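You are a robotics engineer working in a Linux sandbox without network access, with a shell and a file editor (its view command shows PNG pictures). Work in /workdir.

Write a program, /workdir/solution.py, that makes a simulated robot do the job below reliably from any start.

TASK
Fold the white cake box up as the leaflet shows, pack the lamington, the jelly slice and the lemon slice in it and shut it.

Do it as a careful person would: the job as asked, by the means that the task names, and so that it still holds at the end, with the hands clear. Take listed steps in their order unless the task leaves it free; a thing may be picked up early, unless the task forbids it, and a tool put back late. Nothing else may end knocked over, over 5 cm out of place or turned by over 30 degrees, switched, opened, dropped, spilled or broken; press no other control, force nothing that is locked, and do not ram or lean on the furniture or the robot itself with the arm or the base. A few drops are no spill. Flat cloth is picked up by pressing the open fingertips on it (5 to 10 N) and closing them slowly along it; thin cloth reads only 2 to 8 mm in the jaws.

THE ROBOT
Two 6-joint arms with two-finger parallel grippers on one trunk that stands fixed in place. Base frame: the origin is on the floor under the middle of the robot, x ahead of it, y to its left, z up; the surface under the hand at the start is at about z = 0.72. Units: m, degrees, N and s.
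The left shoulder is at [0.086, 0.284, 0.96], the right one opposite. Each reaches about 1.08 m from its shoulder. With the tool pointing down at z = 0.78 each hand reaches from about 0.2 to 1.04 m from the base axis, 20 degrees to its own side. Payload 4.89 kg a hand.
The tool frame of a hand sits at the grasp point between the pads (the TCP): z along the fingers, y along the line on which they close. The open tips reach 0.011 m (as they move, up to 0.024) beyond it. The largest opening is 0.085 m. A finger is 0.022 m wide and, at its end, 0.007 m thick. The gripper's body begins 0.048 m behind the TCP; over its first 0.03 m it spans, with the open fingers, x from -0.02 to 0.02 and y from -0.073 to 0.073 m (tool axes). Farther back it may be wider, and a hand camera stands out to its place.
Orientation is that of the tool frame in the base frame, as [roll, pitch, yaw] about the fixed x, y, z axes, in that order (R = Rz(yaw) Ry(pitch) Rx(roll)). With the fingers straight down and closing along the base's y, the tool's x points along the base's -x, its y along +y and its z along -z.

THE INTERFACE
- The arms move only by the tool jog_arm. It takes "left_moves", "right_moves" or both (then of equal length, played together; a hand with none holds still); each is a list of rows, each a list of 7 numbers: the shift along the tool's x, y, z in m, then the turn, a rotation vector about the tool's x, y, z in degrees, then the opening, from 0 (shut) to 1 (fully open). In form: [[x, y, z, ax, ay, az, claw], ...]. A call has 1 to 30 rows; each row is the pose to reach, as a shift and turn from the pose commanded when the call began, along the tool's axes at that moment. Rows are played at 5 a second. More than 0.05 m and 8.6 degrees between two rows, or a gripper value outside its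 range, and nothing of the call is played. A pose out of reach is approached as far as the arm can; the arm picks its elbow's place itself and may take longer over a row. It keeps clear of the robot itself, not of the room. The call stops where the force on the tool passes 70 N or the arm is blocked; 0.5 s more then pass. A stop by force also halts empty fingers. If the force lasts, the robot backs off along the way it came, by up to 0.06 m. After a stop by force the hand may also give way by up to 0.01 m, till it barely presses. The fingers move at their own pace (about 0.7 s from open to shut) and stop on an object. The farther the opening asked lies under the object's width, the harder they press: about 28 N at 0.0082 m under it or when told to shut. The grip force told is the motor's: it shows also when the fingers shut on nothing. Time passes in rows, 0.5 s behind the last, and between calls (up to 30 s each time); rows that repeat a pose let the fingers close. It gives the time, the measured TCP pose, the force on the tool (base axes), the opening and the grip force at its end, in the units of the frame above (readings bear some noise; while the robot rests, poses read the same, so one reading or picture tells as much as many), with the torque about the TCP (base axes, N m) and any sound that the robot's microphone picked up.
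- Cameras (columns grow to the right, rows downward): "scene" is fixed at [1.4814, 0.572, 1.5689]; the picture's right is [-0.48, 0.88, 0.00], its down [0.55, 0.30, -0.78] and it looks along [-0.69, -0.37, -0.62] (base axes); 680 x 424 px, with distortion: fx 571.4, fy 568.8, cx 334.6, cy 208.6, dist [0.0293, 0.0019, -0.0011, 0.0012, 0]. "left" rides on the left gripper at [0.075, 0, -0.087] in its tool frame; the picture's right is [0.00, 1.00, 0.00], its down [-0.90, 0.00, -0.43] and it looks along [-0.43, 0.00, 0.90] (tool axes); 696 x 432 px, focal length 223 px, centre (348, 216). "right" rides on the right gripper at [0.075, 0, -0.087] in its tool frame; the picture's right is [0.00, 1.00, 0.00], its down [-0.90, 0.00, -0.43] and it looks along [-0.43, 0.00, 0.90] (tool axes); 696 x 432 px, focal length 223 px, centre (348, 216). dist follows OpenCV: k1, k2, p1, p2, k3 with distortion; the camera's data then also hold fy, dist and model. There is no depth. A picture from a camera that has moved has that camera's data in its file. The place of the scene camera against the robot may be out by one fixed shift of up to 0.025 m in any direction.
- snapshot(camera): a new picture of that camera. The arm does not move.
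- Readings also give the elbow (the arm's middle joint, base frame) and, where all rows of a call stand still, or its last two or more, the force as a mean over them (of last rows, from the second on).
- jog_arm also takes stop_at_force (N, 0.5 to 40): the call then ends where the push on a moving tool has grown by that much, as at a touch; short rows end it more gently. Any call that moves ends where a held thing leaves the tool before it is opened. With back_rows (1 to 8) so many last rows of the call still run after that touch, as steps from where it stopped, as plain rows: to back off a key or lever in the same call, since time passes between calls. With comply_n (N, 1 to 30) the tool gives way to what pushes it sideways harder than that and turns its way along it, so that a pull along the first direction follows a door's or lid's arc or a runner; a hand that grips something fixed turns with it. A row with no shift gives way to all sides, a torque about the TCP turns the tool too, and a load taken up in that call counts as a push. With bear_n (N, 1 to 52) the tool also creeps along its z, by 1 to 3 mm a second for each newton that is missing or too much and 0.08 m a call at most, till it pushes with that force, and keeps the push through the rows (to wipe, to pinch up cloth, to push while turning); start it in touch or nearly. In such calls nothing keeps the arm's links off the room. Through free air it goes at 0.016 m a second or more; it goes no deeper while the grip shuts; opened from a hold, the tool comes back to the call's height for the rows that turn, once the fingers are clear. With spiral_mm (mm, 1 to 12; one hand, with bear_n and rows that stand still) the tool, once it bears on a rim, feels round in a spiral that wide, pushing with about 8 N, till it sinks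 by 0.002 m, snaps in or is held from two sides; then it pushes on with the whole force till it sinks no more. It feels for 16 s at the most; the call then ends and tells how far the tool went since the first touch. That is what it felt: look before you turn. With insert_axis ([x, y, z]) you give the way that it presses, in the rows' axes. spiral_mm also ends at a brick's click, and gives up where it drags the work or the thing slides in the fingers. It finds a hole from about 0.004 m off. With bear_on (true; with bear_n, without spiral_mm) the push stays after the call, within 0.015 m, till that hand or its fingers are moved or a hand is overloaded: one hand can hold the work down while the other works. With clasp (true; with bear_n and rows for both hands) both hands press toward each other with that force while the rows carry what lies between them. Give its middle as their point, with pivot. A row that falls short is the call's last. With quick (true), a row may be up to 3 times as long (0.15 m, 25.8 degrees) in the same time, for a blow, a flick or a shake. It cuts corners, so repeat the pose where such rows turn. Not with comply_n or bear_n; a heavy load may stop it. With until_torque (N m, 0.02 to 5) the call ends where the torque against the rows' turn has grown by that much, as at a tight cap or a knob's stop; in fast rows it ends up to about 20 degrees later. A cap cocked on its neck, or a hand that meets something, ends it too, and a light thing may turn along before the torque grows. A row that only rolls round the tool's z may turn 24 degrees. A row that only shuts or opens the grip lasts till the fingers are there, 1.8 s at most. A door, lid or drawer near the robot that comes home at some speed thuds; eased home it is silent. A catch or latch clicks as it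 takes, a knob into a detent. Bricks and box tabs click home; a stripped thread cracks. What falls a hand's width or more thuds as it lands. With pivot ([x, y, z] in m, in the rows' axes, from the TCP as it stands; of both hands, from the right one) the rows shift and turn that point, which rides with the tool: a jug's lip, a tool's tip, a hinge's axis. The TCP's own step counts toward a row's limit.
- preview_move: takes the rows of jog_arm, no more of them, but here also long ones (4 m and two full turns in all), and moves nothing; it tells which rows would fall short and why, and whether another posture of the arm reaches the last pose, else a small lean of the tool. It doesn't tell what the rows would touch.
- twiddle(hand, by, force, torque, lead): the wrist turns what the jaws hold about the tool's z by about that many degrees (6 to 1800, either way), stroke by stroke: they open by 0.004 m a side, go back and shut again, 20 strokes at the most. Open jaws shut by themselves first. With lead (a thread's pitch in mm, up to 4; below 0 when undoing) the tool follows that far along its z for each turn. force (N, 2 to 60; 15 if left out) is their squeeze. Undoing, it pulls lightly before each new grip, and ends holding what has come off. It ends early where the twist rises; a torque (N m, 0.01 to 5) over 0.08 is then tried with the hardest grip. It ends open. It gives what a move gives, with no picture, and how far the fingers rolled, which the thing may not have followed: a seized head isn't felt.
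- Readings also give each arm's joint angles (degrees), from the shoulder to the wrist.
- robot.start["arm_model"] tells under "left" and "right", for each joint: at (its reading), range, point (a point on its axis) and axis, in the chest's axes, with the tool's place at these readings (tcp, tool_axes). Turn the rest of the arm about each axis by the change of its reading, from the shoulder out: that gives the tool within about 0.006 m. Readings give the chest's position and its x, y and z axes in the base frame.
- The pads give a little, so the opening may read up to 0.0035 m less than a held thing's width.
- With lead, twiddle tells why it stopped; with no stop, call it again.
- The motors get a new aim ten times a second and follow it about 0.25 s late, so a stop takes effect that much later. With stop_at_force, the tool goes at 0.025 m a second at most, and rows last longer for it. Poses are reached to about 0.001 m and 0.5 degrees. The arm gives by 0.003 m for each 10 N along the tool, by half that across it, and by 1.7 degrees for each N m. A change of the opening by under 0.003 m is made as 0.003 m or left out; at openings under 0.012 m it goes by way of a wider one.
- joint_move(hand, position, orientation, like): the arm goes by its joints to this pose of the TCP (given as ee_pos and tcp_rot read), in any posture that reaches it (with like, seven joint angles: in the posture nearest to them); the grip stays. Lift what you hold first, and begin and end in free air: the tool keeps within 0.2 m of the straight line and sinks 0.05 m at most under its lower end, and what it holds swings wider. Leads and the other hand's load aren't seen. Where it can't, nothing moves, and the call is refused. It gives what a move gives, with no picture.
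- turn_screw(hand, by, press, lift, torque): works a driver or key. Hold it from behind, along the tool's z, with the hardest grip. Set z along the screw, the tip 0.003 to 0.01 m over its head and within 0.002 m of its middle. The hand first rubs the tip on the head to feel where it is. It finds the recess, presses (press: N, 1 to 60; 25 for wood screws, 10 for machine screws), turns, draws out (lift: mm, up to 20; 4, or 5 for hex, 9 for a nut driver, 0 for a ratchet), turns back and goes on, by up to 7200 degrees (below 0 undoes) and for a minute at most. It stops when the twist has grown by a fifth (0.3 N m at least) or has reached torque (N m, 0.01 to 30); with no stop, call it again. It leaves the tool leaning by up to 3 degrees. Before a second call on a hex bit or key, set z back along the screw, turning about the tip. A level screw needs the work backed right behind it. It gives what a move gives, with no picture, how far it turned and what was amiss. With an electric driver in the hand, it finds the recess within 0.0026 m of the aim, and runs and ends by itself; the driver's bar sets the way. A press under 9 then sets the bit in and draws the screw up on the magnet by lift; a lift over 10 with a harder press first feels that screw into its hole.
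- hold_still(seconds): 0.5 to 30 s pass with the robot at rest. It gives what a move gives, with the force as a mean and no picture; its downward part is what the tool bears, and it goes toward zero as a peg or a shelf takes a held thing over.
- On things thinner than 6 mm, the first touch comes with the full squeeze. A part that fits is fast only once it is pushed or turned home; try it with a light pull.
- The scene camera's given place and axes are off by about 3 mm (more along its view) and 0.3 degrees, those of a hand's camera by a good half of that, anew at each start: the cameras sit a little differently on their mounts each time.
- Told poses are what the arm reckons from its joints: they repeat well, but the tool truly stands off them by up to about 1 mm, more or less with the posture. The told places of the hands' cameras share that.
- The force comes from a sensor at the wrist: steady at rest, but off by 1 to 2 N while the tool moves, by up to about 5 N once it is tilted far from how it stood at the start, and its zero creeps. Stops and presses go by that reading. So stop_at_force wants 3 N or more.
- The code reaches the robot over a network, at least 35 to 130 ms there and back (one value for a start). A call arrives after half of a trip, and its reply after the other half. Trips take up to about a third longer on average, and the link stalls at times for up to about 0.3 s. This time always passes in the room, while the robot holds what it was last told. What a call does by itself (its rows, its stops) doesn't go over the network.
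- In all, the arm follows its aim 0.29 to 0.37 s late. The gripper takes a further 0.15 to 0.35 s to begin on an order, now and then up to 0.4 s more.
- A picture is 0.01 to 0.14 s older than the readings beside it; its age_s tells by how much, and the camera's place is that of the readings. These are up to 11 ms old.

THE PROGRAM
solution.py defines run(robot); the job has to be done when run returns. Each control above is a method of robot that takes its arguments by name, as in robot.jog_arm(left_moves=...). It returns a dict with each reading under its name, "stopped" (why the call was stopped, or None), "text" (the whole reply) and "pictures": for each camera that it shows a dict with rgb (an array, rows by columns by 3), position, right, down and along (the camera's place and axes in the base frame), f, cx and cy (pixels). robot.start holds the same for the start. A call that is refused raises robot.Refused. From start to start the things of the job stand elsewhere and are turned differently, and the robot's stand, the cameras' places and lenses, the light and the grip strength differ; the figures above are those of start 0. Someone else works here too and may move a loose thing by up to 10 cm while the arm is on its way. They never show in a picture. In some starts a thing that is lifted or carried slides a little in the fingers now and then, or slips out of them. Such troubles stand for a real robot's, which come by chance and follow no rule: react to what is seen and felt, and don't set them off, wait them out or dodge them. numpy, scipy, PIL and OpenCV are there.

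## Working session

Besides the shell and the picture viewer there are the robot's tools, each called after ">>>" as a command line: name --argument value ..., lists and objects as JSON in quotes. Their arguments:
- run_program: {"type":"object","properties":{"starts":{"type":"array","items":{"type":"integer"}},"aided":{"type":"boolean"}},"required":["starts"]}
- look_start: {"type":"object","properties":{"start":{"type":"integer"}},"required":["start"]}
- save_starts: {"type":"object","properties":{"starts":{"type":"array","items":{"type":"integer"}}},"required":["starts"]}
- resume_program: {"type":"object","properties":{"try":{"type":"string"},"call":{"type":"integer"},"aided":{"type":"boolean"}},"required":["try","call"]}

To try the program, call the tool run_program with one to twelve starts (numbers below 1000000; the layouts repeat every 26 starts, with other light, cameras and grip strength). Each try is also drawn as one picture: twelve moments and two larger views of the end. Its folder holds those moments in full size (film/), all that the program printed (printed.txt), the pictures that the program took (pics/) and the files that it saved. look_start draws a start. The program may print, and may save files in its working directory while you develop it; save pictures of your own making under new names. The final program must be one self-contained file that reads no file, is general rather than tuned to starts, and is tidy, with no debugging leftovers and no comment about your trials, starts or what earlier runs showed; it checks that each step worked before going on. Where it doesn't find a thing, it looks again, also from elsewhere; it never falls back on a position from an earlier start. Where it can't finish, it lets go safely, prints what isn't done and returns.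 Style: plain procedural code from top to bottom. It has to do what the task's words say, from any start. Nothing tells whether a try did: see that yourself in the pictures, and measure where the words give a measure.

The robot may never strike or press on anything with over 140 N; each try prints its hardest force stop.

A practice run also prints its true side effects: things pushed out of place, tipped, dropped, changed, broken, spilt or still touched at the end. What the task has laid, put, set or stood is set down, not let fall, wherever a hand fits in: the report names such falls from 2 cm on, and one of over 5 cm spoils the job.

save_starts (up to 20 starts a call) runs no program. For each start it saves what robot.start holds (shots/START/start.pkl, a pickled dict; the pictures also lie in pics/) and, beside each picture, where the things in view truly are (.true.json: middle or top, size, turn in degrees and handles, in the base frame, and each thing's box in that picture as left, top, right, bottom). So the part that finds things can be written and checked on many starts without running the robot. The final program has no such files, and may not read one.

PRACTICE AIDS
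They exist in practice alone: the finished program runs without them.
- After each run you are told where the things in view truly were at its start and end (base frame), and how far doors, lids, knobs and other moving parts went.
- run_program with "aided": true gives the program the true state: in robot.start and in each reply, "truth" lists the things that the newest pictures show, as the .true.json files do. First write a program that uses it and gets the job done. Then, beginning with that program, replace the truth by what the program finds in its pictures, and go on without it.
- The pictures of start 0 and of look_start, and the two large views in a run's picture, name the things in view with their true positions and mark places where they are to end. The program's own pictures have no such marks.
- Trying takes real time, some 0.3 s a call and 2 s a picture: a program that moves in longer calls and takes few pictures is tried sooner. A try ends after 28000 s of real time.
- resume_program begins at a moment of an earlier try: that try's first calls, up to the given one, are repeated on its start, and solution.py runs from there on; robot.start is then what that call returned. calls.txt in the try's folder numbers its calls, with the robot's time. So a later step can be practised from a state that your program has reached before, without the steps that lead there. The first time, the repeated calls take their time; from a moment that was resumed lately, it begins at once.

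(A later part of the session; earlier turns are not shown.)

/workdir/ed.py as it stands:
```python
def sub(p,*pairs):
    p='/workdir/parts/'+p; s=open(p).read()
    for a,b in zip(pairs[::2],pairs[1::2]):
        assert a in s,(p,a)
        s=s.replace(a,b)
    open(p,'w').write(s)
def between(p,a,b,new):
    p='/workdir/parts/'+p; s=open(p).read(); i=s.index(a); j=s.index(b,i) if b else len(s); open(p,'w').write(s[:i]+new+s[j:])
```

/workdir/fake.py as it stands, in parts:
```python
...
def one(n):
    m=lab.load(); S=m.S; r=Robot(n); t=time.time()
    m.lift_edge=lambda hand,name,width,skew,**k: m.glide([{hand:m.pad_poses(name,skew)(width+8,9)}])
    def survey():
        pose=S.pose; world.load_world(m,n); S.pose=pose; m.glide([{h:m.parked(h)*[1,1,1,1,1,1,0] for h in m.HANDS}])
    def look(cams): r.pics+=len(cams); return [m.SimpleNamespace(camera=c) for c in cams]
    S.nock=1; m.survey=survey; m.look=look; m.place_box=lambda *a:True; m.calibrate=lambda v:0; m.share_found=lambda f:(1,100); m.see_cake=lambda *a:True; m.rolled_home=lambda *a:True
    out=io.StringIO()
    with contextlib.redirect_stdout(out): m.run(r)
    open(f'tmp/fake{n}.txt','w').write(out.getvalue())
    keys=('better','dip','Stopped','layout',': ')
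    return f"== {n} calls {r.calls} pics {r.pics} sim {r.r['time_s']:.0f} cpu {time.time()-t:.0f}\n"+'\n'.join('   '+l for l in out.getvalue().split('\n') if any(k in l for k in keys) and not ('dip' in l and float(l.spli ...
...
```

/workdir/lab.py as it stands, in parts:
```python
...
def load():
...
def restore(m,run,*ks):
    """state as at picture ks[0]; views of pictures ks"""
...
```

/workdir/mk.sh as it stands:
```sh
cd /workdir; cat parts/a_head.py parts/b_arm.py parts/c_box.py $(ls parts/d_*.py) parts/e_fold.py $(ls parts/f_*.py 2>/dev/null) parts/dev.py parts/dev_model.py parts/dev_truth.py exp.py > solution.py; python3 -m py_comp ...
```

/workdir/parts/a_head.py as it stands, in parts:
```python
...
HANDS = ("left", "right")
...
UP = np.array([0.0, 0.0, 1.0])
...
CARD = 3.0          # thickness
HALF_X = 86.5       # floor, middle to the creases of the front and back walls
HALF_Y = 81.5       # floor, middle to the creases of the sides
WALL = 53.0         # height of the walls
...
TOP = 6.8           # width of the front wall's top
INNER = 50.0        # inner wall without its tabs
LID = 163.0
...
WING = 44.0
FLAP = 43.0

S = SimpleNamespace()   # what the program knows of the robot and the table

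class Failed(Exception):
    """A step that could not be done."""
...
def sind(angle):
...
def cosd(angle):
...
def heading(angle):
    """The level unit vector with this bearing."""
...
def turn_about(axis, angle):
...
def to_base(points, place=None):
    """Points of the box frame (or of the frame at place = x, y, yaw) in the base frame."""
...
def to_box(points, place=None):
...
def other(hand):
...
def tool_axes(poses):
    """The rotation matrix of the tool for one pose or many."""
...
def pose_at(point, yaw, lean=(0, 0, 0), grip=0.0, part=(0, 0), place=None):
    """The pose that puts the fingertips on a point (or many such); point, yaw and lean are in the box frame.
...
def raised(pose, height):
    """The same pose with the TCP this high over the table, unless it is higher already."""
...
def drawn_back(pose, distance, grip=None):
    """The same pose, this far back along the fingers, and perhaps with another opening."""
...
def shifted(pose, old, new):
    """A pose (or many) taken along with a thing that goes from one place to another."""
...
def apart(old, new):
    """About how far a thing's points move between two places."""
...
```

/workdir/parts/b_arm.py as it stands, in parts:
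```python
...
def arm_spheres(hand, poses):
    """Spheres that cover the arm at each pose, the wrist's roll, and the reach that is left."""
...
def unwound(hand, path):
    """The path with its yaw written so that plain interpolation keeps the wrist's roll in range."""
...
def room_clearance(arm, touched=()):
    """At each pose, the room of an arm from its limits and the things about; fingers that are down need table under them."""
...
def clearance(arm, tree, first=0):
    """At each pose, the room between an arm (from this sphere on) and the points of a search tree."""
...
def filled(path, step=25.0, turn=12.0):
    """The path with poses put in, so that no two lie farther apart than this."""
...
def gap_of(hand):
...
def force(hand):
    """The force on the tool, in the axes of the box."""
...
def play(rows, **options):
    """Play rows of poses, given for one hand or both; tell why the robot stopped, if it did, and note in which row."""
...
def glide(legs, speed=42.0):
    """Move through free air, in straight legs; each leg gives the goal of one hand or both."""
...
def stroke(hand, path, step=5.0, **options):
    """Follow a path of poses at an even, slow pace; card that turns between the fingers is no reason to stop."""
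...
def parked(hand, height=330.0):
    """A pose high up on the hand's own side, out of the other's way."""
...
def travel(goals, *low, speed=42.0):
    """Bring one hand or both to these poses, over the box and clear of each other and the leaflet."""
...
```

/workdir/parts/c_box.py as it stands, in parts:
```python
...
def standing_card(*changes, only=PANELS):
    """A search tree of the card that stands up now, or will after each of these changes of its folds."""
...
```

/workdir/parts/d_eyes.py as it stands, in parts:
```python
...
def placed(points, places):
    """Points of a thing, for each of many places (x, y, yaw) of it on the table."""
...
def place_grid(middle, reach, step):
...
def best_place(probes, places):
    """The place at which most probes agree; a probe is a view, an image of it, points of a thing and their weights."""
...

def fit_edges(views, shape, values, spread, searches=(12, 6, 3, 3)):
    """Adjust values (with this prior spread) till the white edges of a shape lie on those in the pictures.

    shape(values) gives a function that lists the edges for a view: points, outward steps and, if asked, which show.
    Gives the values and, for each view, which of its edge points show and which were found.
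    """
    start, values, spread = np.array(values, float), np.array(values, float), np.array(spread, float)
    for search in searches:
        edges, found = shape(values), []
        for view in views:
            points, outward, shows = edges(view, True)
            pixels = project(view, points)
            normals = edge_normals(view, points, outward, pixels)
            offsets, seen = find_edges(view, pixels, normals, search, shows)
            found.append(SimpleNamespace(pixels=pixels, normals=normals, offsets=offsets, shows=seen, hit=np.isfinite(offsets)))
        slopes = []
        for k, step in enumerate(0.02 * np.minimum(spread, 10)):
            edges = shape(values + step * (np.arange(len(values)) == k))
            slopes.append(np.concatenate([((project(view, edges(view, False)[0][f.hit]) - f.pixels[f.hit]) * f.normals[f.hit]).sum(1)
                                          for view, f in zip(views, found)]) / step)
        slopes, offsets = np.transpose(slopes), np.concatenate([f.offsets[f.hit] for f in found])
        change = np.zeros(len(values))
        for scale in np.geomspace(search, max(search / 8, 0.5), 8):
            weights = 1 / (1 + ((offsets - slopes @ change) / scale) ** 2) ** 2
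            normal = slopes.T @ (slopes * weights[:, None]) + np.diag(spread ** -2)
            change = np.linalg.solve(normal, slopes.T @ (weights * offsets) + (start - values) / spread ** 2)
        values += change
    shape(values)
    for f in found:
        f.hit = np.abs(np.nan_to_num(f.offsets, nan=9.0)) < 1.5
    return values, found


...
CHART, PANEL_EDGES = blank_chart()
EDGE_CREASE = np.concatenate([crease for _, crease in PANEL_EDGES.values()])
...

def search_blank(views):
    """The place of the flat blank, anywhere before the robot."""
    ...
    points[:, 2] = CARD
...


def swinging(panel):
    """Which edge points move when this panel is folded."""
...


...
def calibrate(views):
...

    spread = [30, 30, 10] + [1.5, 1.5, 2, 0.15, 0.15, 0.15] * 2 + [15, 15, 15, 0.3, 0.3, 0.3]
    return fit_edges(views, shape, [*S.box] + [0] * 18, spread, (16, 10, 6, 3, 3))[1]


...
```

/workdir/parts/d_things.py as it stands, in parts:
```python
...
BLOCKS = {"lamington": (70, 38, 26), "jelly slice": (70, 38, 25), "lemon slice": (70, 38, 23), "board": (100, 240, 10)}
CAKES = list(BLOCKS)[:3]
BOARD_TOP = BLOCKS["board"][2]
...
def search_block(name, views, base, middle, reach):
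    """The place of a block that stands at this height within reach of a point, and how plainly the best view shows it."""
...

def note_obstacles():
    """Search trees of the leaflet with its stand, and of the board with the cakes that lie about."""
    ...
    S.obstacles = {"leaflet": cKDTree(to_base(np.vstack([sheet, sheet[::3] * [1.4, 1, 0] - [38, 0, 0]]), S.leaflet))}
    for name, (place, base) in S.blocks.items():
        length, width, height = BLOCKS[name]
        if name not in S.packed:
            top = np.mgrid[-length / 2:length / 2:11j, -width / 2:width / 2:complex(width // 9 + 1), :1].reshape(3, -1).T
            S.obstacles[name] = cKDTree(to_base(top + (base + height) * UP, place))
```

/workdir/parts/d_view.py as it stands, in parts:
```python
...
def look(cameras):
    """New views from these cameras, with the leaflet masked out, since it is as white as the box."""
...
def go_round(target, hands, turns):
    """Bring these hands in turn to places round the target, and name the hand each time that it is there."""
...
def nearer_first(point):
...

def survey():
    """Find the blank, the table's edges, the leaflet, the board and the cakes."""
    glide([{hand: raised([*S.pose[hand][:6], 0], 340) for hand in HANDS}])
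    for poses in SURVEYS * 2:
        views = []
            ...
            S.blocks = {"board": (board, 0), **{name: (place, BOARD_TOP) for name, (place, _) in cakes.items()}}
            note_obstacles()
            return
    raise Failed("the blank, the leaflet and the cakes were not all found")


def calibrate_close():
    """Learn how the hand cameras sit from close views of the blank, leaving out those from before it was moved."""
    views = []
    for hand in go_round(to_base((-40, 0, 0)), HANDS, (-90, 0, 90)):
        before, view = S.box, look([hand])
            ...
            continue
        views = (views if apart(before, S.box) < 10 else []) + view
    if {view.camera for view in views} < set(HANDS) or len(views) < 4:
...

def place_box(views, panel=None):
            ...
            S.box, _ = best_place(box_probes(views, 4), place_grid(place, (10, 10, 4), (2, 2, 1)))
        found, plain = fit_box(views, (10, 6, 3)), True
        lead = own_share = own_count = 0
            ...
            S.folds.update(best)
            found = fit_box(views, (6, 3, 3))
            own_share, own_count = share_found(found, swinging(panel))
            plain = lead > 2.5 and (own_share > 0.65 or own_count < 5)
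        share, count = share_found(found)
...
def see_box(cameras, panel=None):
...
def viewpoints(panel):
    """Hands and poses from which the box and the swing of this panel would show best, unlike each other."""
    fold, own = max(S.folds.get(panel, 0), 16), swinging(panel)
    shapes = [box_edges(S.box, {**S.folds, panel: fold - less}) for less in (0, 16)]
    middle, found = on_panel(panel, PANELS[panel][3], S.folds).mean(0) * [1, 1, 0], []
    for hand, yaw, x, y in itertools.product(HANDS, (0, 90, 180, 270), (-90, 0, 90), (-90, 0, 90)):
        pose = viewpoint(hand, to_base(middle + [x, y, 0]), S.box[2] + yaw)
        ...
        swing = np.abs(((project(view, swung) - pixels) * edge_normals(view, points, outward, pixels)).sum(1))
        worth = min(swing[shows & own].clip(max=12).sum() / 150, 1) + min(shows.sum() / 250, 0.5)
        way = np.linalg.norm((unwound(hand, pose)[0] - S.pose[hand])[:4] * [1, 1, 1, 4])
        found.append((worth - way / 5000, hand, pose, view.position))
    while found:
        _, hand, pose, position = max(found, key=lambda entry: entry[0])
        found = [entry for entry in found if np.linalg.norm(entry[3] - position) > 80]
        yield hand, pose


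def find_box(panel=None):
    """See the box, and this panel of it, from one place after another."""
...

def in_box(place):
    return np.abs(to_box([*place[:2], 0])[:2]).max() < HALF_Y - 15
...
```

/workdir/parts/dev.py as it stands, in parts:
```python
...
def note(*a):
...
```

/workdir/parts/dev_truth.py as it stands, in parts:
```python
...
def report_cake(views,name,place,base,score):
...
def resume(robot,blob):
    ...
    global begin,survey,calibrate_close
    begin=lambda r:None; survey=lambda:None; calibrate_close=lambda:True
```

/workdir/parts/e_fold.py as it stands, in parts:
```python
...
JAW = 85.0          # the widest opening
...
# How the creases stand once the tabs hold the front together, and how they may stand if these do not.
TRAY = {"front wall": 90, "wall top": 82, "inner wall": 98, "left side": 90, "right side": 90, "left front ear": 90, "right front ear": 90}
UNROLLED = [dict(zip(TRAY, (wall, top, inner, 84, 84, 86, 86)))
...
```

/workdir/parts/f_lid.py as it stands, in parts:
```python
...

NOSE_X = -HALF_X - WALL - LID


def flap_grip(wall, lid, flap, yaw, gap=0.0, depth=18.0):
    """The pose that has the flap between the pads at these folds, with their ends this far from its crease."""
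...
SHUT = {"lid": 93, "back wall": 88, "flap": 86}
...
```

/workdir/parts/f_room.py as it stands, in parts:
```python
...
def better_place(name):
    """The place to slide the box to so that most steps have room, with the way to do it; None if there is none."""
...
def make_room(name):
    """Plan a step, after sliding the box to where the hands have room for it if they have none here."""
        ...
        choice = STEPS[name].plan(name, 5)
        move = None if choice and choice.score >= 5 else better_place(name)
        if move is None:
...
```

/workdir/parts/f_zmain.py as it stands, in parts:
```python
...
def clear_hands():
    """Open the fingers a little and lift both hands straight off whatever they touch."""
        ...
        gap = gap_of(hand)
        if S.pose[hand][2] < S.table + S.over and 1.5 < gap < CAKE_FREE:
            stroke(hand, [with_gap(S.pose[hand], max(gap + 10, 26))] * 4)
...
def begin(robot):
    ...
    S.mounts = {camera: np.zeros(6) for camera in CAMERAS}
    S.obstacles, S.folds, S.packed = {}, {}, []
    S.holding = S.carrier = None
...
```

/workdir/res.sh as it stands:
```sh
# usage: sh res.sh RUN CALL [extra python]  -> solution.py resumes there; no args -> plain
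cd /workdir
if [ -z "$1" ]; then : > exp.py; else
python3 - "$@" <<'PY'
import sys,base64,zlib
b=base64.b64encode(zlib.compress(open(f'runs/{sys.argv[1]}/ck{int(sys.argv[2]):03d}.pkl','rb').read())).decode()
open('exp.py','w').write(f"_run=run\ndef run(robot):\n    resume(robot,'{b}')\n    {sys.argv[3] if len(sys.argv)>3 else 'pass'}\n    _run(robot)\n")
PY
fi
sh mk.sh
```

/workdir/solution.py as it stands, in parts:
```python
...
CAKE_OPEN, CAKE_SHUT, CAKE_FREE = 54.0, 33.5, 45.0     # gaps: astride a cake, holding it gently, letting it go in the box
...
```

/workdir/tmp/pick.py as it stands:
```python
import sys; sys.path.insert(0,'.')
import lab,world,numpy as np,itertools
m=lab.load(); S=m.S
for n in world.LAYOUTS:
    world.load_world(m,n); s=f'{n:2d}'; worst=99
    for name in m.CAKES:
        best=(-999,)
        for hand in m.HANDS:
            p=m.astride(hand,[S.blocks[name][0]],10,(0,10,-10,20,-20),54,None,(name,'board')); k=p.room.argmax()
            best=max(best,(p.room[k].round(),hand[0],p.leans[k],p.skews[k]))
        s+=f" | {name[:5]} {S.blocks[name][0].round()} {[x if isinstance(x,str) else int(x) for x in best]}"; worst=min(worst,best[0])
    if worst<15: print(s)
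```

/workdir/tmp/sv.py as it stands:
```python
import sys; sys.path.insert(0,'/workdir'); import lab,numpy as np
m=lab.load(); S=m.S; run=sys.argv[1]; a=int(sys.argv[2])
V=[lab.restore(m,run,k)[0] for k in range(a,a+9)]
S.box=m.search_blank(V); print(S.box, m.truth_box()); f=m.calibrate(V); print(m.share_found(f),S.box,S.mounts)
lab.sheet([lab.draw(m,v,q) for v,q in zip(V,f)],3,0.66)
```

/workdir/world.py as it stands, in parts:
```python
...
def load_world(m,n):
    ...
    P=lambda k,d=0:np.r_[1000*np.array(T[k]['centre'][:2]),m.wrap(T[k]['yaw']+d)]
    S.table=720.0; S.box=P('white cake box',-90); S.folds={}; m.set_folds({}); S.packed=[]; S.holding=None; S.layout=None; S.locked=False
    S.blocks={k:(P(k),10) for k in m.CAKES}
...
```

View /workdir/tmp/m.png

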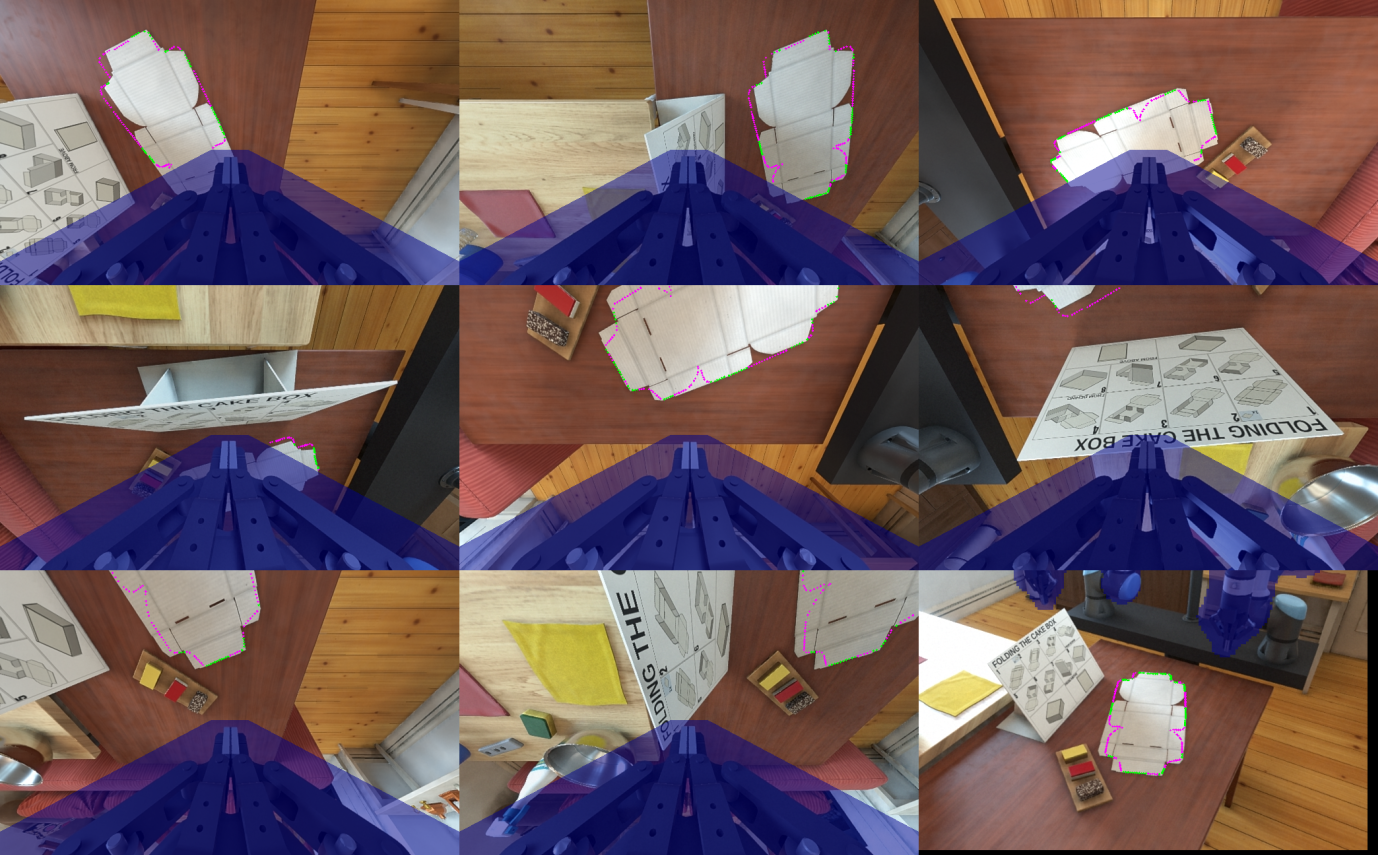

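```bash
cd /workdir && python3 - <<'EOF'
from ed import *
between('d_eyes.py','def search_blank(','def swinging(','''def blank_probes(views, gap):
    """Probes for the flat blank, this far inside and outside its outline."""
    rows = np.concatenate([rows for rows, _ in PANEL_EDGES.values()])[~EDGE_CREASE][::4]
    points = np.vstack([rows[:, 0] - gap * rows[:, 2], rows[:, 0] + gap * rows[:, 2]]) + CARD * UP
    on_card = CHART[(points[:, 1] + 350).astype(int), (points[:, 0] + 350).astype(int).clip(0)] >= 0
    return [(view, view.white, points, np.where(on_card, 1 / on_card.mean(), -1 / (1 - on_card.mean()))) for view in views]


def search_blank(views):
    """The place of the flat blank, anywhere before the robot; end for end it looks much alike, so both ways are tried."""
    place, _ = best_place(blank_probes(views, 18), place_grid((675, 0, 0), (400, 475, 176), (25, 25, 8)))
    turned = (*to_base((NOSE_X - FLAP + HALF_X + WALL + TOP + INNER, 0, 0), place)[:2], place[2] + 180)
    places = np.vstack([place_grid(middle, (40, 40, 8), (5, 5, 1)) for middle in (place, turned)])
    return best_place(blank_probes(views, 8), places)[0]


''')
sub('f_lid.py','NOSE_X = -HALF_X - WALL - LID\n\n\n','')
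sub('a_head.py','FLAP = 43.0\n','FLAP = 43.0\nNOSE_X = -HALF_X - WALL - LID   # crease of the flap in the flat blank\n')
sub('d_eyes.py','''            found.append(SimpleNamespace(pixels=pixels, normals=normals, offsets=offsets, shows=seen, hit=np.isfinite(offsets)))''',
'''            slack = 1.2 + 1.2 * view.focal[0] / np.linalg.norm(points - view.position, axis=1)
            found.append(SimpleNamespace(pixels=pixels, normals=normals, offsets=offsets, slack=slack, shows=seen, hit=np.isfinite(offsets)))''',
'''nan=9.0)) < 1.5''','''nan=np.inf)) < f.slack''','searches=(12, 6, 3, 3)','searches=(12, 6, 4, 4)','(16, 10, 6, 3, 3)','(16, 10, 6, 4, 4)',
'max(search / 8, 0.5), 8)','max(search / 8, 1.0), 8)')
sub('d_view.py','(10, 6, 3))','(10, 6, 4))','(6, 3, 3))','(6, 4, 4))',
'''    """Find the blank, the table's edges, the leaflet, the board and the cakes."""''','''    """Find the blank, the table's edges, the leaflet, the board and the cakes; give the views that showed them."""''',
'''            note_obstacles()
            return
''','''            note_obstacles()
            return views
''','def calibrate_close():','def calibrate_close(views):','''sit from close views of the blank, leaving out those from before it was moved."""
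    views = []
''','''sit from these views of the blank and close ones, leaving out those from before it was moved."""
''','''< 10 else []) + view''','''< 8 else []) + view''',
'''for less in (0, 16)]''','''for less in (4, 16)]''','itertools.product(HANDS, (0, 90, 180, 270), (-90, 0, 90), (-90, 0, 90))','itertools.product(HANDS, (0, 90, 180, 270), (-110, 0, 110), (-110, 0, 110))',
'''        worth = min(swing[shows & own].clip(max=12).sum() / 150, 1) + min(shows.sum() / 250, 0.5)
        way = np.linalg.norm((unwound(hand, pose)[0] - S.pose[hand])[:4] * [1, 1, 1, 4])
        found.append((worth - way / 5000, hand, pose, view.position))
    while found:
        _, hand, pose, position = max(found, key=lambda entry: entry[0])
        found = [entry for entry in found if np.linalg.norm(entry[3] - position) > 80]
        yield hand, pose
''','''        way = np.linalg.norm((unwound(hand, pose)[0] - S.pose[hand])[:4] * [1, 1, 1, 4])
        found.append(SimpleNamespace(hand=hand, pose=pose, position=view.position, swing=swing[shows & own].clip(max=25).sum(),
                                     ease=min(shows.sum() / 250, 0.5) - way / 5000))
    while found:
        ample = 1 + 0.7 * max(entry.swing for entry in found)
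        best = max(found, key=lambda entry: min(entry.swing / ample, 1) + entry.ease)
        found = [entry for entry in found if np.linalg.norm(entry.position - best.position) > 80]
        yield best.hand, best.pose
''')
sub('f_zmain.py','''        survey()
        if not any(calibrate_close() for _ in range(3)):
''','''        if not (calibrate_close(survey()) or calibrate_close([])):
''')
sub('dev_truth.py','calibrate_close=lambda:True','calibrate_close=lambda v:True')
sub('e_fold.py','"wall top": 82, "inner wall": 98','"wall top": 84, "inner wall": 96')
EOF
sed -i 's/for h in m.HANDS}\])$/for h in m.HANDS}]); return []/' fake.py; sh res.sh; OMP_NUM_THREADS=1 python3 tmp/sv.py 037_start0 1 | head -2 | cut -c1-100; OMP_NUM_THREADS=1 python3 tmp/w.py 038_start0 58,59: 61,62: 79,80: 96,97: 99:lid 116:lid 117,118:lid 119:lid; OMP_NUM_THREADS=1 python3 tmp/w.py 036_start0 "30:left side" 33,34: ;  OMP_NUM_THREADS=1 python3 tmp/w.py 037_start0 "54,55:front wall" 53: 56: 62,63:
cat > tmp/vp.py <<'EOF'
import sys; sys.path.insert(0,'/workdir'); import lab,numpy as np,itertools,time
m=lab.load(); S=m.S
lab.restore(m,sys.argv[1],int(sys.argv[2])); t=time.time()
for h,p in itertools.islice(m.viewpoints(sys.argv[3]),5): print(h,m.to_box(p[:3]+m.tool_axes(p)@m.CAMERA_AT),p[3]-S.box[2],p[4:6],time.time()-t)
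EOF
OMP_NUM_THREADS=1 python3 tmp/vp.py 038_start0 99 lid
```

```text
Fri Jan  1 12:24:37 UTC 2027
[630.2 131.   21. ] [630.  129.4  20.7]
(np.float64(1.0), np.int64(977)) [630.2 128.8  20.6] {'left': array([-0.7, -1.5, -1. , -0.1, -0.1, -
550   see#59 lr   0.79/171 err(-0.2,-2.7,-0.7) 
True
592   see#62 lr   0.78/172 err(-0.1,-2.7,-0.7) 
True
826   see#80 lr   0.86/331 err(-1.1,0.5,-0.3) flap=63/66 LW=90/94
True
987   see#97 lr   0.89/319 err(1.4,1.9,-0.0) 
True
1031   see#99 l lid  0.98/128 own 0.95/20 lead 24 = 83 err(-0.8,1.3,-0.3) IW=98/90 lid=83/93 WT=82/90
True
1140   see#116 l lid  0.82/135 own 0.55/22 lead 30 = 92 err(-0.2,0.0,0.2) IW=98/89 lid=92/94 WT=82/91
1140   see#116 l lid SEARCH 0.88/113 own 0.00/0 lead 33 = 84 err(-0.2,0.0,0.2) IW=98/89 lid=84/94 WT=82/91
True
1140   see#118 ls lid  0.83/304 own 0.80/46 lead 32 = 92 err(0.1,-0.1,0.1) IW=98/89 lid=92/94 WT=82/91
True
1148   see#119 l lid  0.89/103 own 0.00/0 lead 21 = 93 err(-0.5,-1.6,0.1) IW=98/89 lid=93/94 WT=82/91
True
144   see#30 l left side  0.81/156 own 0.00/29 lead 19 = 115 err(-0.6,0.6,0.1) LBE=0/-10 LFE=0/-10 LS=115/84
144   see#30 l left side SEARCH 0.81/156 own 0.00/29 lead 19 = 115 err(-0.6,0.6,0.1) LBE=0/-10 LFE=0/-10 LS=115/84
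False
181   see#34 lr   0.73/193 err(-0.2,1.4,0.2) LBE=0/-10 LFE=0/-10 LS=120/84
True
476   see#55 ls front wall  0.59/282 own 0.53/15 lead 12 = 90 err(2.8,-1.5,-0.5) FW=90/51 IW=96/38 LFE=90/85 LS=90/87 RFE=90/87 RS=90/86 WT=84/75
476   see#55 ls front wall SEARCH 0.58/276 own 0.53/15 lead 11 = 90 err(2.7,-1.5,-0.5) FW=90/51 IW=96/38 LFE=90/85 LS=90/87 RFE=90/87 RS=90/86 WT=84/75
False
476   see#53 l   0.39/153 err(2.3,-1.6,-0.5) FW=90/51 IW=95/38 LFE=90/85 LS=90/87 RFE=90/87 RS=90/86 WT=85/75
476   see#53 l  SEARCH 0.43/136 err(-22.1,-1.9,-0.0) FW=90/51 IW=95/38 LFE=90/85 LS=90/87 RFE=90/87 RS=90/86 WT=85/75
False
483   see#56 r   0.66/178 err(0.6,-0.8,-0.2) FW=90/51 IW=95/38 LFE=90/85 LS=90/87 RFE=90/87 RS=90/86 WT=85/75
483   see#56 r  SEARCH 0.40/174 err(0.4,-10.3,-2.0) FW=90/51 IW=95/38 LFE=90/85 LS=90/87 RFE=90/87 RS=90/86 WT=85/75
False
497   see#63 lr   0.97/201 err(1.3,-0.4,-0.4) LS=90/87 RFE=90/87 RS=90/86
True
left [ 33.1 110.  247. ] 0.0 [-0.  0.] 0.481076717376709
left [  33.1 -110.   247. ] 0.0 [-0.  0.] 0.4815382957458496
left [ 33.1  -0.  247. ] 0.0 [-0.  0.] 0.4817924499511719
left [-116.9   40.   247. ] 90.0 [-0.  0.] 0.4819834232330322
right [-36.5  62.  234.1] 180.0 [-8.1 -8.9] 0.48214268684387207
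```

```bash
cd /workdir && OMP_NUM_THREADS=1 timeout 300 python3 tmp/pick.py; python3 - <<'EOF'
import lab,world
m=lab.load(); S=m.S
for n in (22,3,23,1): world.load_world(m,n); print(n,S.box,S.leaflet,S.blocks['board'],S.corners.tolist(),S.arm['right'].base)
EOF
```

```text
 1 | lamin [1039.   31.  155.] [12, 'l', -48, -10] | jelly [1002.  -35.  148.] [12, 'l', -41, 0] | lemon [ 966. -100.  153.] [13, 'r', -33, -10]
 3 | lamin [1040.  -93.   11.] [12, 'r', 41, -10] | jelly [1031.  -19.    4.] [8, 'r', 48, 10] | lemon [1023.   56.    9.] [17, 'l', 41, -20]
 7 | lamin [968.  81. -37.] [20, 'l', 41, 20] | jelly [1017.  138.  -44.] [14, 'l', -33, -10] | lemon [1066.  195.  -39.] [14, 'l', -41, 0]
 8 | lamin [995. 187.  51.] [14, 'l', -24, -20] | jelly [940. 238.  44.] [17, 'l', -12, -20] | lemon [885. 290.  49.] [19, 'l', 33, 20]
16 | lamin [856. 181. -84.] [19, 'l', -48, 20] | jelly [930. 184. -91.] [15, 'l', -24, -20] | lemon [1005.  186.  -86.] [14, 'l', -33, 20]
22 | lamin [ 981. -174.  169.] [16, 'r', -48, -20] | jelly [ 962. -246.  162.] [-3, 'r', -41, -20] | lemon [ 943. -319.  167.] [-11, 'r', 0, 0]
23 | lamin [ 969.   99. -165.] [16, 'l', 41, -20] | jelly [ 984.   26. -172.] [13, 'l', 41, 10] | lemon [ 999.  -48. -167.] [7, 'l', 48, -20]
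24 | lamin [1022.   24.   -2.] [14, 'l', 41, -10] | jelly [1030.   99.   -9.] [16, 'l', -33, -20] | lemon [1037.  174.   -4.] [17, 'l', -48, -20]
25 | lamin [952.  93.  49.] [14, 'l', -24, -20] | jelly [899. 146.  42.] [17, 'l', 0, -20] | lemon [845. 199.  47.] [20, 'l', -48, 20]
22 [609. -41. -11.] [ 603.5 -354.8   88.2] (array([ 962. , -246.5,  165.3]), 0) [[150.0, -490.0], [1300.0, 290.0]] [  60.  -419.9  960.1]
3 [667.   8. -43.] [ 616.2 -333.6   89. ] (array([1031.5,  -18.5,    6.5]), 0) [[230.0, -440.0], [1400.0, 340.0]] [  59.8 -419.9  960. ]
23 [650. 108.  32.] [ 638. -253.   89.] (array([984. ,  25.5, 191.5]), 0) [[200.0, -363.0], [1350.0, 417.0]] [  59.9 -420.1  960. ]
1 [637.  49. -32.] [ 654.3 -269.6   97.4] (array([1002.5,  -34.5,  150.9]), 0) [[180.0, -380.0], [1350.0, 390.0]] [  60.1 -419.9  959.9]
```

```bash
cd /workdir && python3 - <<'EOF'
from ed import *
sub('d_view.py','plain = lead > 2.5 and (own_share > 0.65 or own_count < 5)','plain = lead > 2.5 and (own_share > 0.65 and own_count >= 5 or best in (TRAY, SHUT))')
EOF
sh res.sh; cat > tmp/pick2.py <<'EOF'
import sys; sys.path.insert(0,'.')
import lab,world,numpy as np,itertools
m=lab.load(); S=m.S
for n,name in ((22,'jelly slice'),(22,'lemon slice'),(3,'jelly slice'),(23,'lemon slice')):
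    world.load_world(m,n); place=S.blocks[name][0]; rows=[]
    for hand in m.HANDS:
        st=list(itertools.product((0,180),range(-50,51,10),range(-56,57,4),(0,10,-10,20,-20)))
        P=np.array([m.pose_at((10+6+11*abs(m.sind(l)))*m.UP-10*m.sind(l)*m.heading(f+k),f+k,l*m.heading(f+k)+side*m.heading(f+k+90),33.5/85,place=place) for f,k,l,side in st]); P[:,6]=60/85
        arm=m.arm_spheres(hand,np.stack([P,m.raised(P,120)],1).reshape(-1,7))
        room=m.room_clearance(arm,(name,'board',*m.CAKES)).reshape(-1,2).min(1); lf=m.clearance(arm,S.obstacles['leaflet']).reshape(-1,2).min(1); sp=arm.spare.reshape(-1,2).min(1)
        rows+=[(r,hand,s,a,b) for r,s,a,b in zip(room,st,lf,sp)]
    print(n,name)
    for sk in (20,30,40,50):
        for sd in (0,10,20):
            b=max((r for r in rows if abs(r[2][1])<=sk and abs(r[2][3])<=sd),key=lambda r:r[0]); print('  ',sk,sd,round(b[0]),b[1],b[2],'leaf',round(b[3]),'spare',round(b[4]),end=' |')
        print()
EOF
OMP_NUM_THREADS=1 python3 tmp/pick2.py
```

```text
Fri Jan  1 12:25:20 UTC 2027
22 jelly slice
   20 0 -2 right (180, -20, -36, 0) leaf -2 spare 88 |   20 10 30 right (180, -20, -36, 10) leaf 30 spare 57 |   20 20 38 right (180, -10, -36, 20) leaf 38 spare 49 |
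   30 0 21 right (180, -30, -48, 0) leaf 21 spare 74 |   30 10 30 right (180, -30, -40, 10) leaf 38 spare 38 |   30 20 38 right (180, -10, -36, 20) leaf 38 spare 49 |
   40 0 38 right (180, -40, -40, 0) leaf 38 spare 49 |   40 10 38 right (180, -40, -40, 0) leaf 38 spare 49 |   40 20 38 right (180, -40, -40, 0) leaf 38 spare 49 |
   50 0 38 right (180, -40, -40, 0) leaf 38 spare 49 |   50 10 38 right (180, -40, -40, 0) leaf 38 spare 49 |   50 20 38 right (180, -40, -40, 0) leaf 38 spare 49 |
22 lemon slice
   20 0 4 right (0, -10, -4, 0) leaf 5 spare 12 |   20 10 4 right (0, -10, -4, 0) leaf 5 spare 12 |   20 20 4 right (0, -10, -4, 0) leaf 5 spare 12 |
   30 0 4 right (0, -10, -4, 0) leaf 5 spare 12 |   30 10 4 right (0, -10, -4, 0) leaf 5 spare 12 |   30 20 8 right (0, -30, 24, -20) leaf 8 spare 23 |
   40 0 4 right (0, -10, -4, 0) leaf 5 spare 12 |   40 10 4 right (0, -10, -4, 0) leaf 5 spare 12 |   40 20 20 right (0, -40, 40, -20) leaf 21 spare 28 |
   50 0 5 right (0, -50, -8, 0) leaf 5 spare 15 |   50 10 14 right (180, 50, -52, -10) leaf 14 spare 156 |   50 20 21 right (0, -50, -36, 20) leaf 21 spare 45 |
3 jelly slice
   20 0 9 right (180, 10, 44, 0) leaf 18 spare 17 |   20 10 13 right (180, 0, 44, 10) leaf 16 spare 21 |   20 20 13 right (0, -20, -48, -20) leaf 24 spare 21 |
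   30 0 9 right (180, 10, 44, 0) leaf 18 spare 17 |   30 10 13 right (0, 30, -44, 10) leaf 13 spare 22 |   30 20 16 right (0, 30, -48, 20) leaf 21 spare 24 |
   40 0 9 right (180, 10, 44, 0) leaf 18 spare 17 |   40 10 13 right (0, 30, -44, 10) leaf 13 spare 22 |   40 20 16 right (0, 30, -48, 20) leaf 21 spare 24 |
   50 0 9 right (180, 10, 44, 0) leaf 18 spare 17 |   50 10 13 right (0, 30, -44, 10) leaf 13 spare 22 |   50 20 16 right (0, 30, -48, 20) leaf 21 spare 24 |
23 lemon slice
   20 0 7 left (0, -20, 48, 0) leaf 38 spare 15 |   20 10 14 left (0, -20, 44, -10) leaf 38 spare 22 |   20 20 20 left (180, -20, -44, 20) leaf 38 spare 28 |
   30 0 10 left (0, -30, 44, 0) leaf 38 spare 18 |   30 10 16 left (0, -30, 44, -10) leaf 38 spare 24 |   30 20 20 left (180, -20, -44, 20) leaf 38 spare 28 |
   40 0 14 left (0, -40, 44, 0) leaf 38 spare 22 |   40 10 16 left (0, -30, 44, -10) leaf 38 spare 24 |   40 20 20 left (180, -20, -44, 20) leaf 38 spare 28 |
   50 0 17 left (180, -50, -48, 0) leaf 38 spare 25 |   50 10 20 left (180, -50, -48, -10) leaf 38 spare 28 |   50 20 20 left (180, -20, -44, 20) leaf 38 spare 28 |
```

```bash
cd /workdir && cat > parts/f_pack.py <<'EOF'


# ---------------------------------------------------------------- the cakes

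CAKE_LENGTH, CAKE_WIDTH = BLOCKS[CAKES[0]][:2]
CAKE_LEANS, CAKE_SKEWS = range(-48, 49, 6), range(-40, 41, 10)
# The fingers need room beside each cake, so the first goes crosswise and the others side by side behind it.
SLOTS = dict(zip(CAKES, ([(31, 0, 90), (31, 28, 90), (31, -28, 90)], [(-34, 31, 0)], [(-34, -31, 0)])))
ANY_SLOT = [(a, b, 0) for a in (-34, 0, 34) for b in range(-48, 49, 12)]
ANY_SLOT += [(b, a, 90) for a, b, _ in ANY_SLOT]


def cake_span(skew):
    """The gap at which pads that stand this much askew touch a cake."""
    return CAKE_WIDTH / cosd(skew) + 22 * np.abs(np.tan(np.radians(skew)))


def astride(hand, places, base, skews, play, touched):
    """Poses with the fingers astride a cake at one of these places, with their lean, skew, room and place."""
    number, flip, skew, lean = np.array(list(itertools.product(range(len(places)), (0, 180), skews, CAKE_LEANS))).T
    places = np.array(places)[number]
    yaw = places[:, 2] + flip + skew
    ahead = np.stack([cosd(yaw), sind(yaw), 0 * yaw], 1)
    tips = places * [1, 1, 0] + np.outer(base + 6 + 11 * np.abs(sind(lean)), UP) - 10 * sind(lean)[:, None] * ahead
    poses = pose_at(tips, yaw, lean[:, None] * ahead, CAKE_WIDTH / JAW, place=(0, 0, 0))
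    poses[:, 6] = np.minimum((cake_span(skew) + play) / JAW, 1)
    arm = arm_spheres(hand, np.stack([poses, raised(poses, 120)], 1).reshape(-1, 7))
    room = np.min([room_clearance(arm, touched), clearance(arm, standing_card()) + 8, clearance(arm, packed_cakes()) + 3], 0)
    return SimpleNamespace(poses=poses, leans=lean, skews=skew, room=room.reshape(-1, 2).min(1), places=places)


def packed_cakes():
    """A search tree of the tops of the cakes in the box."""
    tops = [to_base(to_base(block_top(name), place) - S.table * UP) for name, place in S.packed.items()]
    return cKDTree(np.vstack(tops)) if tops else None


def best_transfer(name, picks, slots, enough):
    """The best way of taking a cake to one of these slots (in the box frame), as far as they are free."""
    frame = (*to_base((-2, 0, 0))[:2], S.box[2])
    places = np.array([(*to_base((x, y, 0), frame)[:2], frame[2] + yaw) for x, y, yaw in slots])
    if S.packed:
        places = places[packed_cakes().query(placed(block_top(name), places))[0].min(1) > 7]
    best = SimpleNamespace(score=-1000)
    for hand, pick in picks.items():
        if len(places) and pick.room.max() > 0:
            drop = astride(hand, places, CARD + 1, (0,), 7, ())
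            tilt = np.abs(pick.leans[:, None] - drop.leans)
            ease = pick.room.clip(max=20) - 0.1 * np.abs(pick.leans) - 0.4 * np.abs(pick.skews)
            score = drop.room.clip(max=8) + (ease[:, None] - 0.4 * tilt if enough == np.inf else 0)
            score = np.where((pick.room[:, None] > 0) & (drop.room > 0) & (tilt < 25), score, -1000)
            i, j = np.unravel_index(score.argmax(), score.shape)
            if score[i, j] > best.score:
                best = SimpleNamespace(score=score[i, j], name=name, hand=hand, pick=pick.poses[i], drop=drop.poses[j],
                                       slot=drop.places[j], lean=pick.leans[i], skew=pick.skews[i], tilt=tilt[i, j])
    return best


def packing_plan(_, enough=np.inf):
    """How to take the next cake and where to set it down, in a layout that suits all the cakes left; None if there is none."""
    names = [name for name in CAKES if name not in S.packed]
    picks = {name: {hand: astride(hand, [S.blocks[name][0]], S.blocks[name][1], CAKE_SKEWS, 14, (name, "board")) for hand in HANDS}
             for name in names}
    plans = []
    for turn in range(0, 360, 90):
        layout = [best_transfer(name, picks[name], [(*(turn_about(UP, turn) @ [x, y, 0])[:2], yaw + turn) for x, y, yaw in SLOTS[name]], enough)
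                  for name in names]
        layout[0].score = min(transfer.score for transfer in layout)
        plans.append(layout[0])
    best = max(plans, key=lambda plan: plan.score)
    if best.score == -1000 and S.packed:
        best = best_transfer(names[0], picks[names[0]], ANY_SLOT, enough)
    return best if best.score > -1000 else None


def with_gap(pose, gap):
    return np.array([*pose[:6], gap / JAW])


def holds_cake(hand):
    return S.last[hand + "_gripper_force"] > 1.0


def take_cake(hand, name, pick, skew):
    """Come down astride a cake and close the fingers little by little, till they hold it without denting it."""
    glide([{hand: drawn_back(pick, 55)}], speed=20.0)
    if stroke(hand, [pick], step=4.0, stop_at_force=4):
        raise Failed(f"the fingers met something at the {name}")
    for gap in np.arange(cake_span(skew) - 1.5, 17, -3.1):
        stroke(hand, [with_gap(pick, gap)] * 3)
        note("  grip", gap, gap_of(hand), S.last[hand + "_gripper_force"], force(hand))
        if S.last[hand + "_gripper_force"] > 2.2:
            S.carrier = hand
            del S.obstacles[name]
            return
    raise Failed(f"the {name} was not between the fingers")


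def carry(hand, goal, lean):
    """Lift the cake no higher than the card on its way asks, and bring it over the goal."""
    card = standing_card()
    way = np.linspace(S.pose[hand][:2], goal[:2], 20)
    near = np.linalg.norm(card.data[:, None, :2] - way, axis=2).min(1) < 70
    height = max(card.data[near, 2].max(initial=0) - S.table, WALL + CARD) + 45 + 20 * abs(sind(lean))
    glide([{hand: raised(S.pose[hand], height)}], speed=20.0)
    travel({hand: [*raised(goal, height)[:6], S.pose[hand][6]]}, height, speed=25.0)
    if not holds_cake(hand):
        raise Failed("the cake slipped out of the fingers")


def set_down(hand, pose):
    """Lower the cake and let go of it, unless it meets something on the way."""
    grip = S.pose[hand][6]
    stroke(hand, [[*raised(pose, S.pose[hand][2] - S.table)[:6], grip]])
    for above, step in ((10, 4.0), (0, 2.0)):
        stopped = play({hand: filled([S.pose[hand], [*unwound(hand, pose)[0, :6] + [0, 0, above, 0, 0, 0], grip]], step)[1:]}, stop_at_force=5)
        if stopped:
            break
    note("  set down", stopped, force(hand), S.pose[hand][2] - pose[2])
    if S.pose[hand][2] > pose[2] + 14:
        raise Failed("the cake did not get down")
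    stroke(hand, [with_gap(S.pose[hand], max(gap_of(hand), CAKE_WIDTH - 3) + 10)] * 4)
    S.carrier = None
    glide([{hand: raised(S.pose[hand], 150)}], speed=20.0)


def count_as_packed(name):
    """Count a cake as packed if it lies on the box's floor, clear of where the wings and the flap will come down."""
    place = np.array([*to_box([*S.blocks[name][0][:2], 0])[:2], S.blocks[name][0][2] - S.box[2]])
    if np.abs(to_base(block_top(name), place)[:, :2] + [3, 0]).max() < 75:
        S.packed[name] = place
        note_obstacles()


def pack_cake(step):
    """Take the next cake gently by its long sides and set it down in the box."""
    for _ in range(5):
        plan = make_room(step)
        name, hand, planned = plan.name, plan.hand, S.blocks[plan.name][0]
        note(name, round(plan.score), hand, "slot", to_box([*plan.slot[:2], 0]).round(), "lean", plan.lean, "skew", plan.skew, "tilt", plan.tilt)
        travel({hand: raised(drawn_back(plan.pick, 100), 105), other(hand): parked(other(hand))})
        if see_cake(name, [hand]) and apart(planned, S.blocks[name][0]) < 15:
            break
        find_cakes()
    else:
        raise Failed(f"the {name} could not be reached")
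    pick, box = shifted(plan.pick, planned, S.blocks[name][0]), S.box
    take_cake(hand, name, pick, plan.skew)
    try:
        carry(hand, plan.drop, plan.lean)
        if not see_box([hand]) or apart(box, S.box) > 15:
            raise Failed("the box was not where it had been")
        set_down(hand, shifted(plan.drop, box, S.box))
        S.blocks[name] = plan.slot + S.box - box, CARD
    except Failed as trouble:
        print(f"{name}: {trouble}")
        if holds_cake(hand):
            carry(hand, pick, plan.lean)
            set_down(hand, pick)
        else:
            S.blocks[name] = np.array([*S.pose[hand][:2], planned[2]]), 0
            clear_hands()
        find_box()
    if not see_cake(name, [hand], 20, 0.55):
        find_cake(name)
    count_as_packed(name)
EOF
python3 - <<'EOF'
from ed import *
sub('d_things.py','''    for name, (place, base) in S.blocks.items():
        length, width, height = BLOCKS[name]
        if name not in S.packed:
            top = np.mgrid[-length / 2:length / 2:11j, -width / 2:width / 2:complex(width // 9 + 1), :1].reshape(3, -1).T
            S.obstacles[name] = cKDTree(to_base(top + (base + height) * UP, place))
''','''    for name, (place, base) in S.blocks.items():
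        if name not in S.packed:
            S.obstacles[name] = cKDTree(to_base(block_top(name) + base * UP, place))
''','def note_obstacles():','''def block_top(name):
    """Points all over the top of a block."""
    length, width, height = BLOCKS[name]
    return np.mgrid[-length / 2:length / 2:11j, -width / 2:width / 2:complex(width // 9 + 1), :1].reshape(3, -1).T + height * UP


def note_obstacles():''')
between('d_view.py','def in_box(',None,'''def base_at(place):
    """The height of what a cake at this place stands on."""
    if np.abs(to_box([*place[:2], 0])[:2]).max() < HALF_Y - 10:
        return CARD
    on_board = np.all(np.abs(to_box([*place[:2], 0], S.blocks["board"][0])[:2]) < np.divide(BLOCKS["board"][:2], 2))
    return BOARD_TOP if on_board else 0


def place_block(name, views, reach, plain=0.75):
    """Update the place of a cake or the board from these views, if they show it plainly."""
    old, base = S.blocks[name]
    place, score = search_block(name, views, base, old, reach)
    if name in CAKES and base_at(place) != base:
        base = base_at(place)
        place, score = search_block(name, views, base, place, 20)
    report_cake(views, name, place, base, score)
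    if score > plain:
        S.blocks[name] = np.array([*place[:2], old[2] + (place[2] - old[2] + 90) % 180 - 90]), base
        note_obstacles()
    return score > plain


def see_cake(name, cameras, reach=130, plain=0.75):
    return place_block(name, look(cameras), reach, plain)


def find_cake(name):
    """Look for a cake round its last place, then over the board and the box."""
    for place in (S.blocks[name][0], S.blocks["board"][0], S.box):
        for hand in go_round(to_base((0, 0, 0), place), nearer_first(place)[:1], (0, 90, -90)):
            if see_cake(name, [hand, "scene"], 400):
                return
    raise Failed(f"the {name} was not found")


def find_cakes():
    """See anew where the board and the cakes that are still to be packed lie."""
    board = S.blocks["board"][0]
    views = [view for hand in go_round(to_base((0, 0, 0), board), nearer_first(board)[:1], (90, -90)) for view in look([hand])]
    travel({hand: parked(hand) for hand in HANDS})
    views += look(["scene"])
    place_block("board", views, 150, 0.6)
    for name in CAKES:
        if name not in S.packed and not place_block(name, views, 200):
            find_cake(name)
''')
sub('f_zmain.py','S.packed = {}, {}, []','S.packed = {}, {}, {}','1.5 < gap < CAKE_FREE','1.5 < gap < 45')
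sub('f_room.py','''        move = None if choice and choice.score >= 5 else better_place(name)''','''        move = None if choice and choice.score >= 5 else better_place(name)''')
EOF
sed -i 's/S.packed=\[\]/S.packed={}/' world.py; sed -i 's/m.see_cake=lambda \*a:True/m.see_cake=lambda *a:True/' fake.py; sh res.sh; OMP_NUM_THREADS=1 timeout 550 python3 fake.py 0 22 23 24 25 3
```

```text
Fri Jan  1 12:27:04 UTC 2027
== 0 calls 210 pics 58 sim 624 cpu 12

== 22 calls 207 pics 58 sim 597 cpu 10

== 23 calls 217 pics 60 sim 639 cpu 37
   446 better place back wall [650. 108.  32.] 1 of 3 151 (array([550.,   0.,   2.]), 'left')
== 24 calls 227 pics 60 sim 673 cpu 29
   77 better place right side [755.  82. -20.] 10 of 12 156 (array([580.,  80.,  10.]), 'left')
== 25 calls 213 pics 60 sim 597 cpu 33
   370 better place flap [503.  59.  33.] 2 of 4 151 (array([580.,   0.,   3.]), 'left')
== 3 calls 218 pics 60 sim 635 cpu 41
   444 better place back wall [667.   8. -43.] 1 of 3 152 (array([550.,   0., -73.]), 'left')
```

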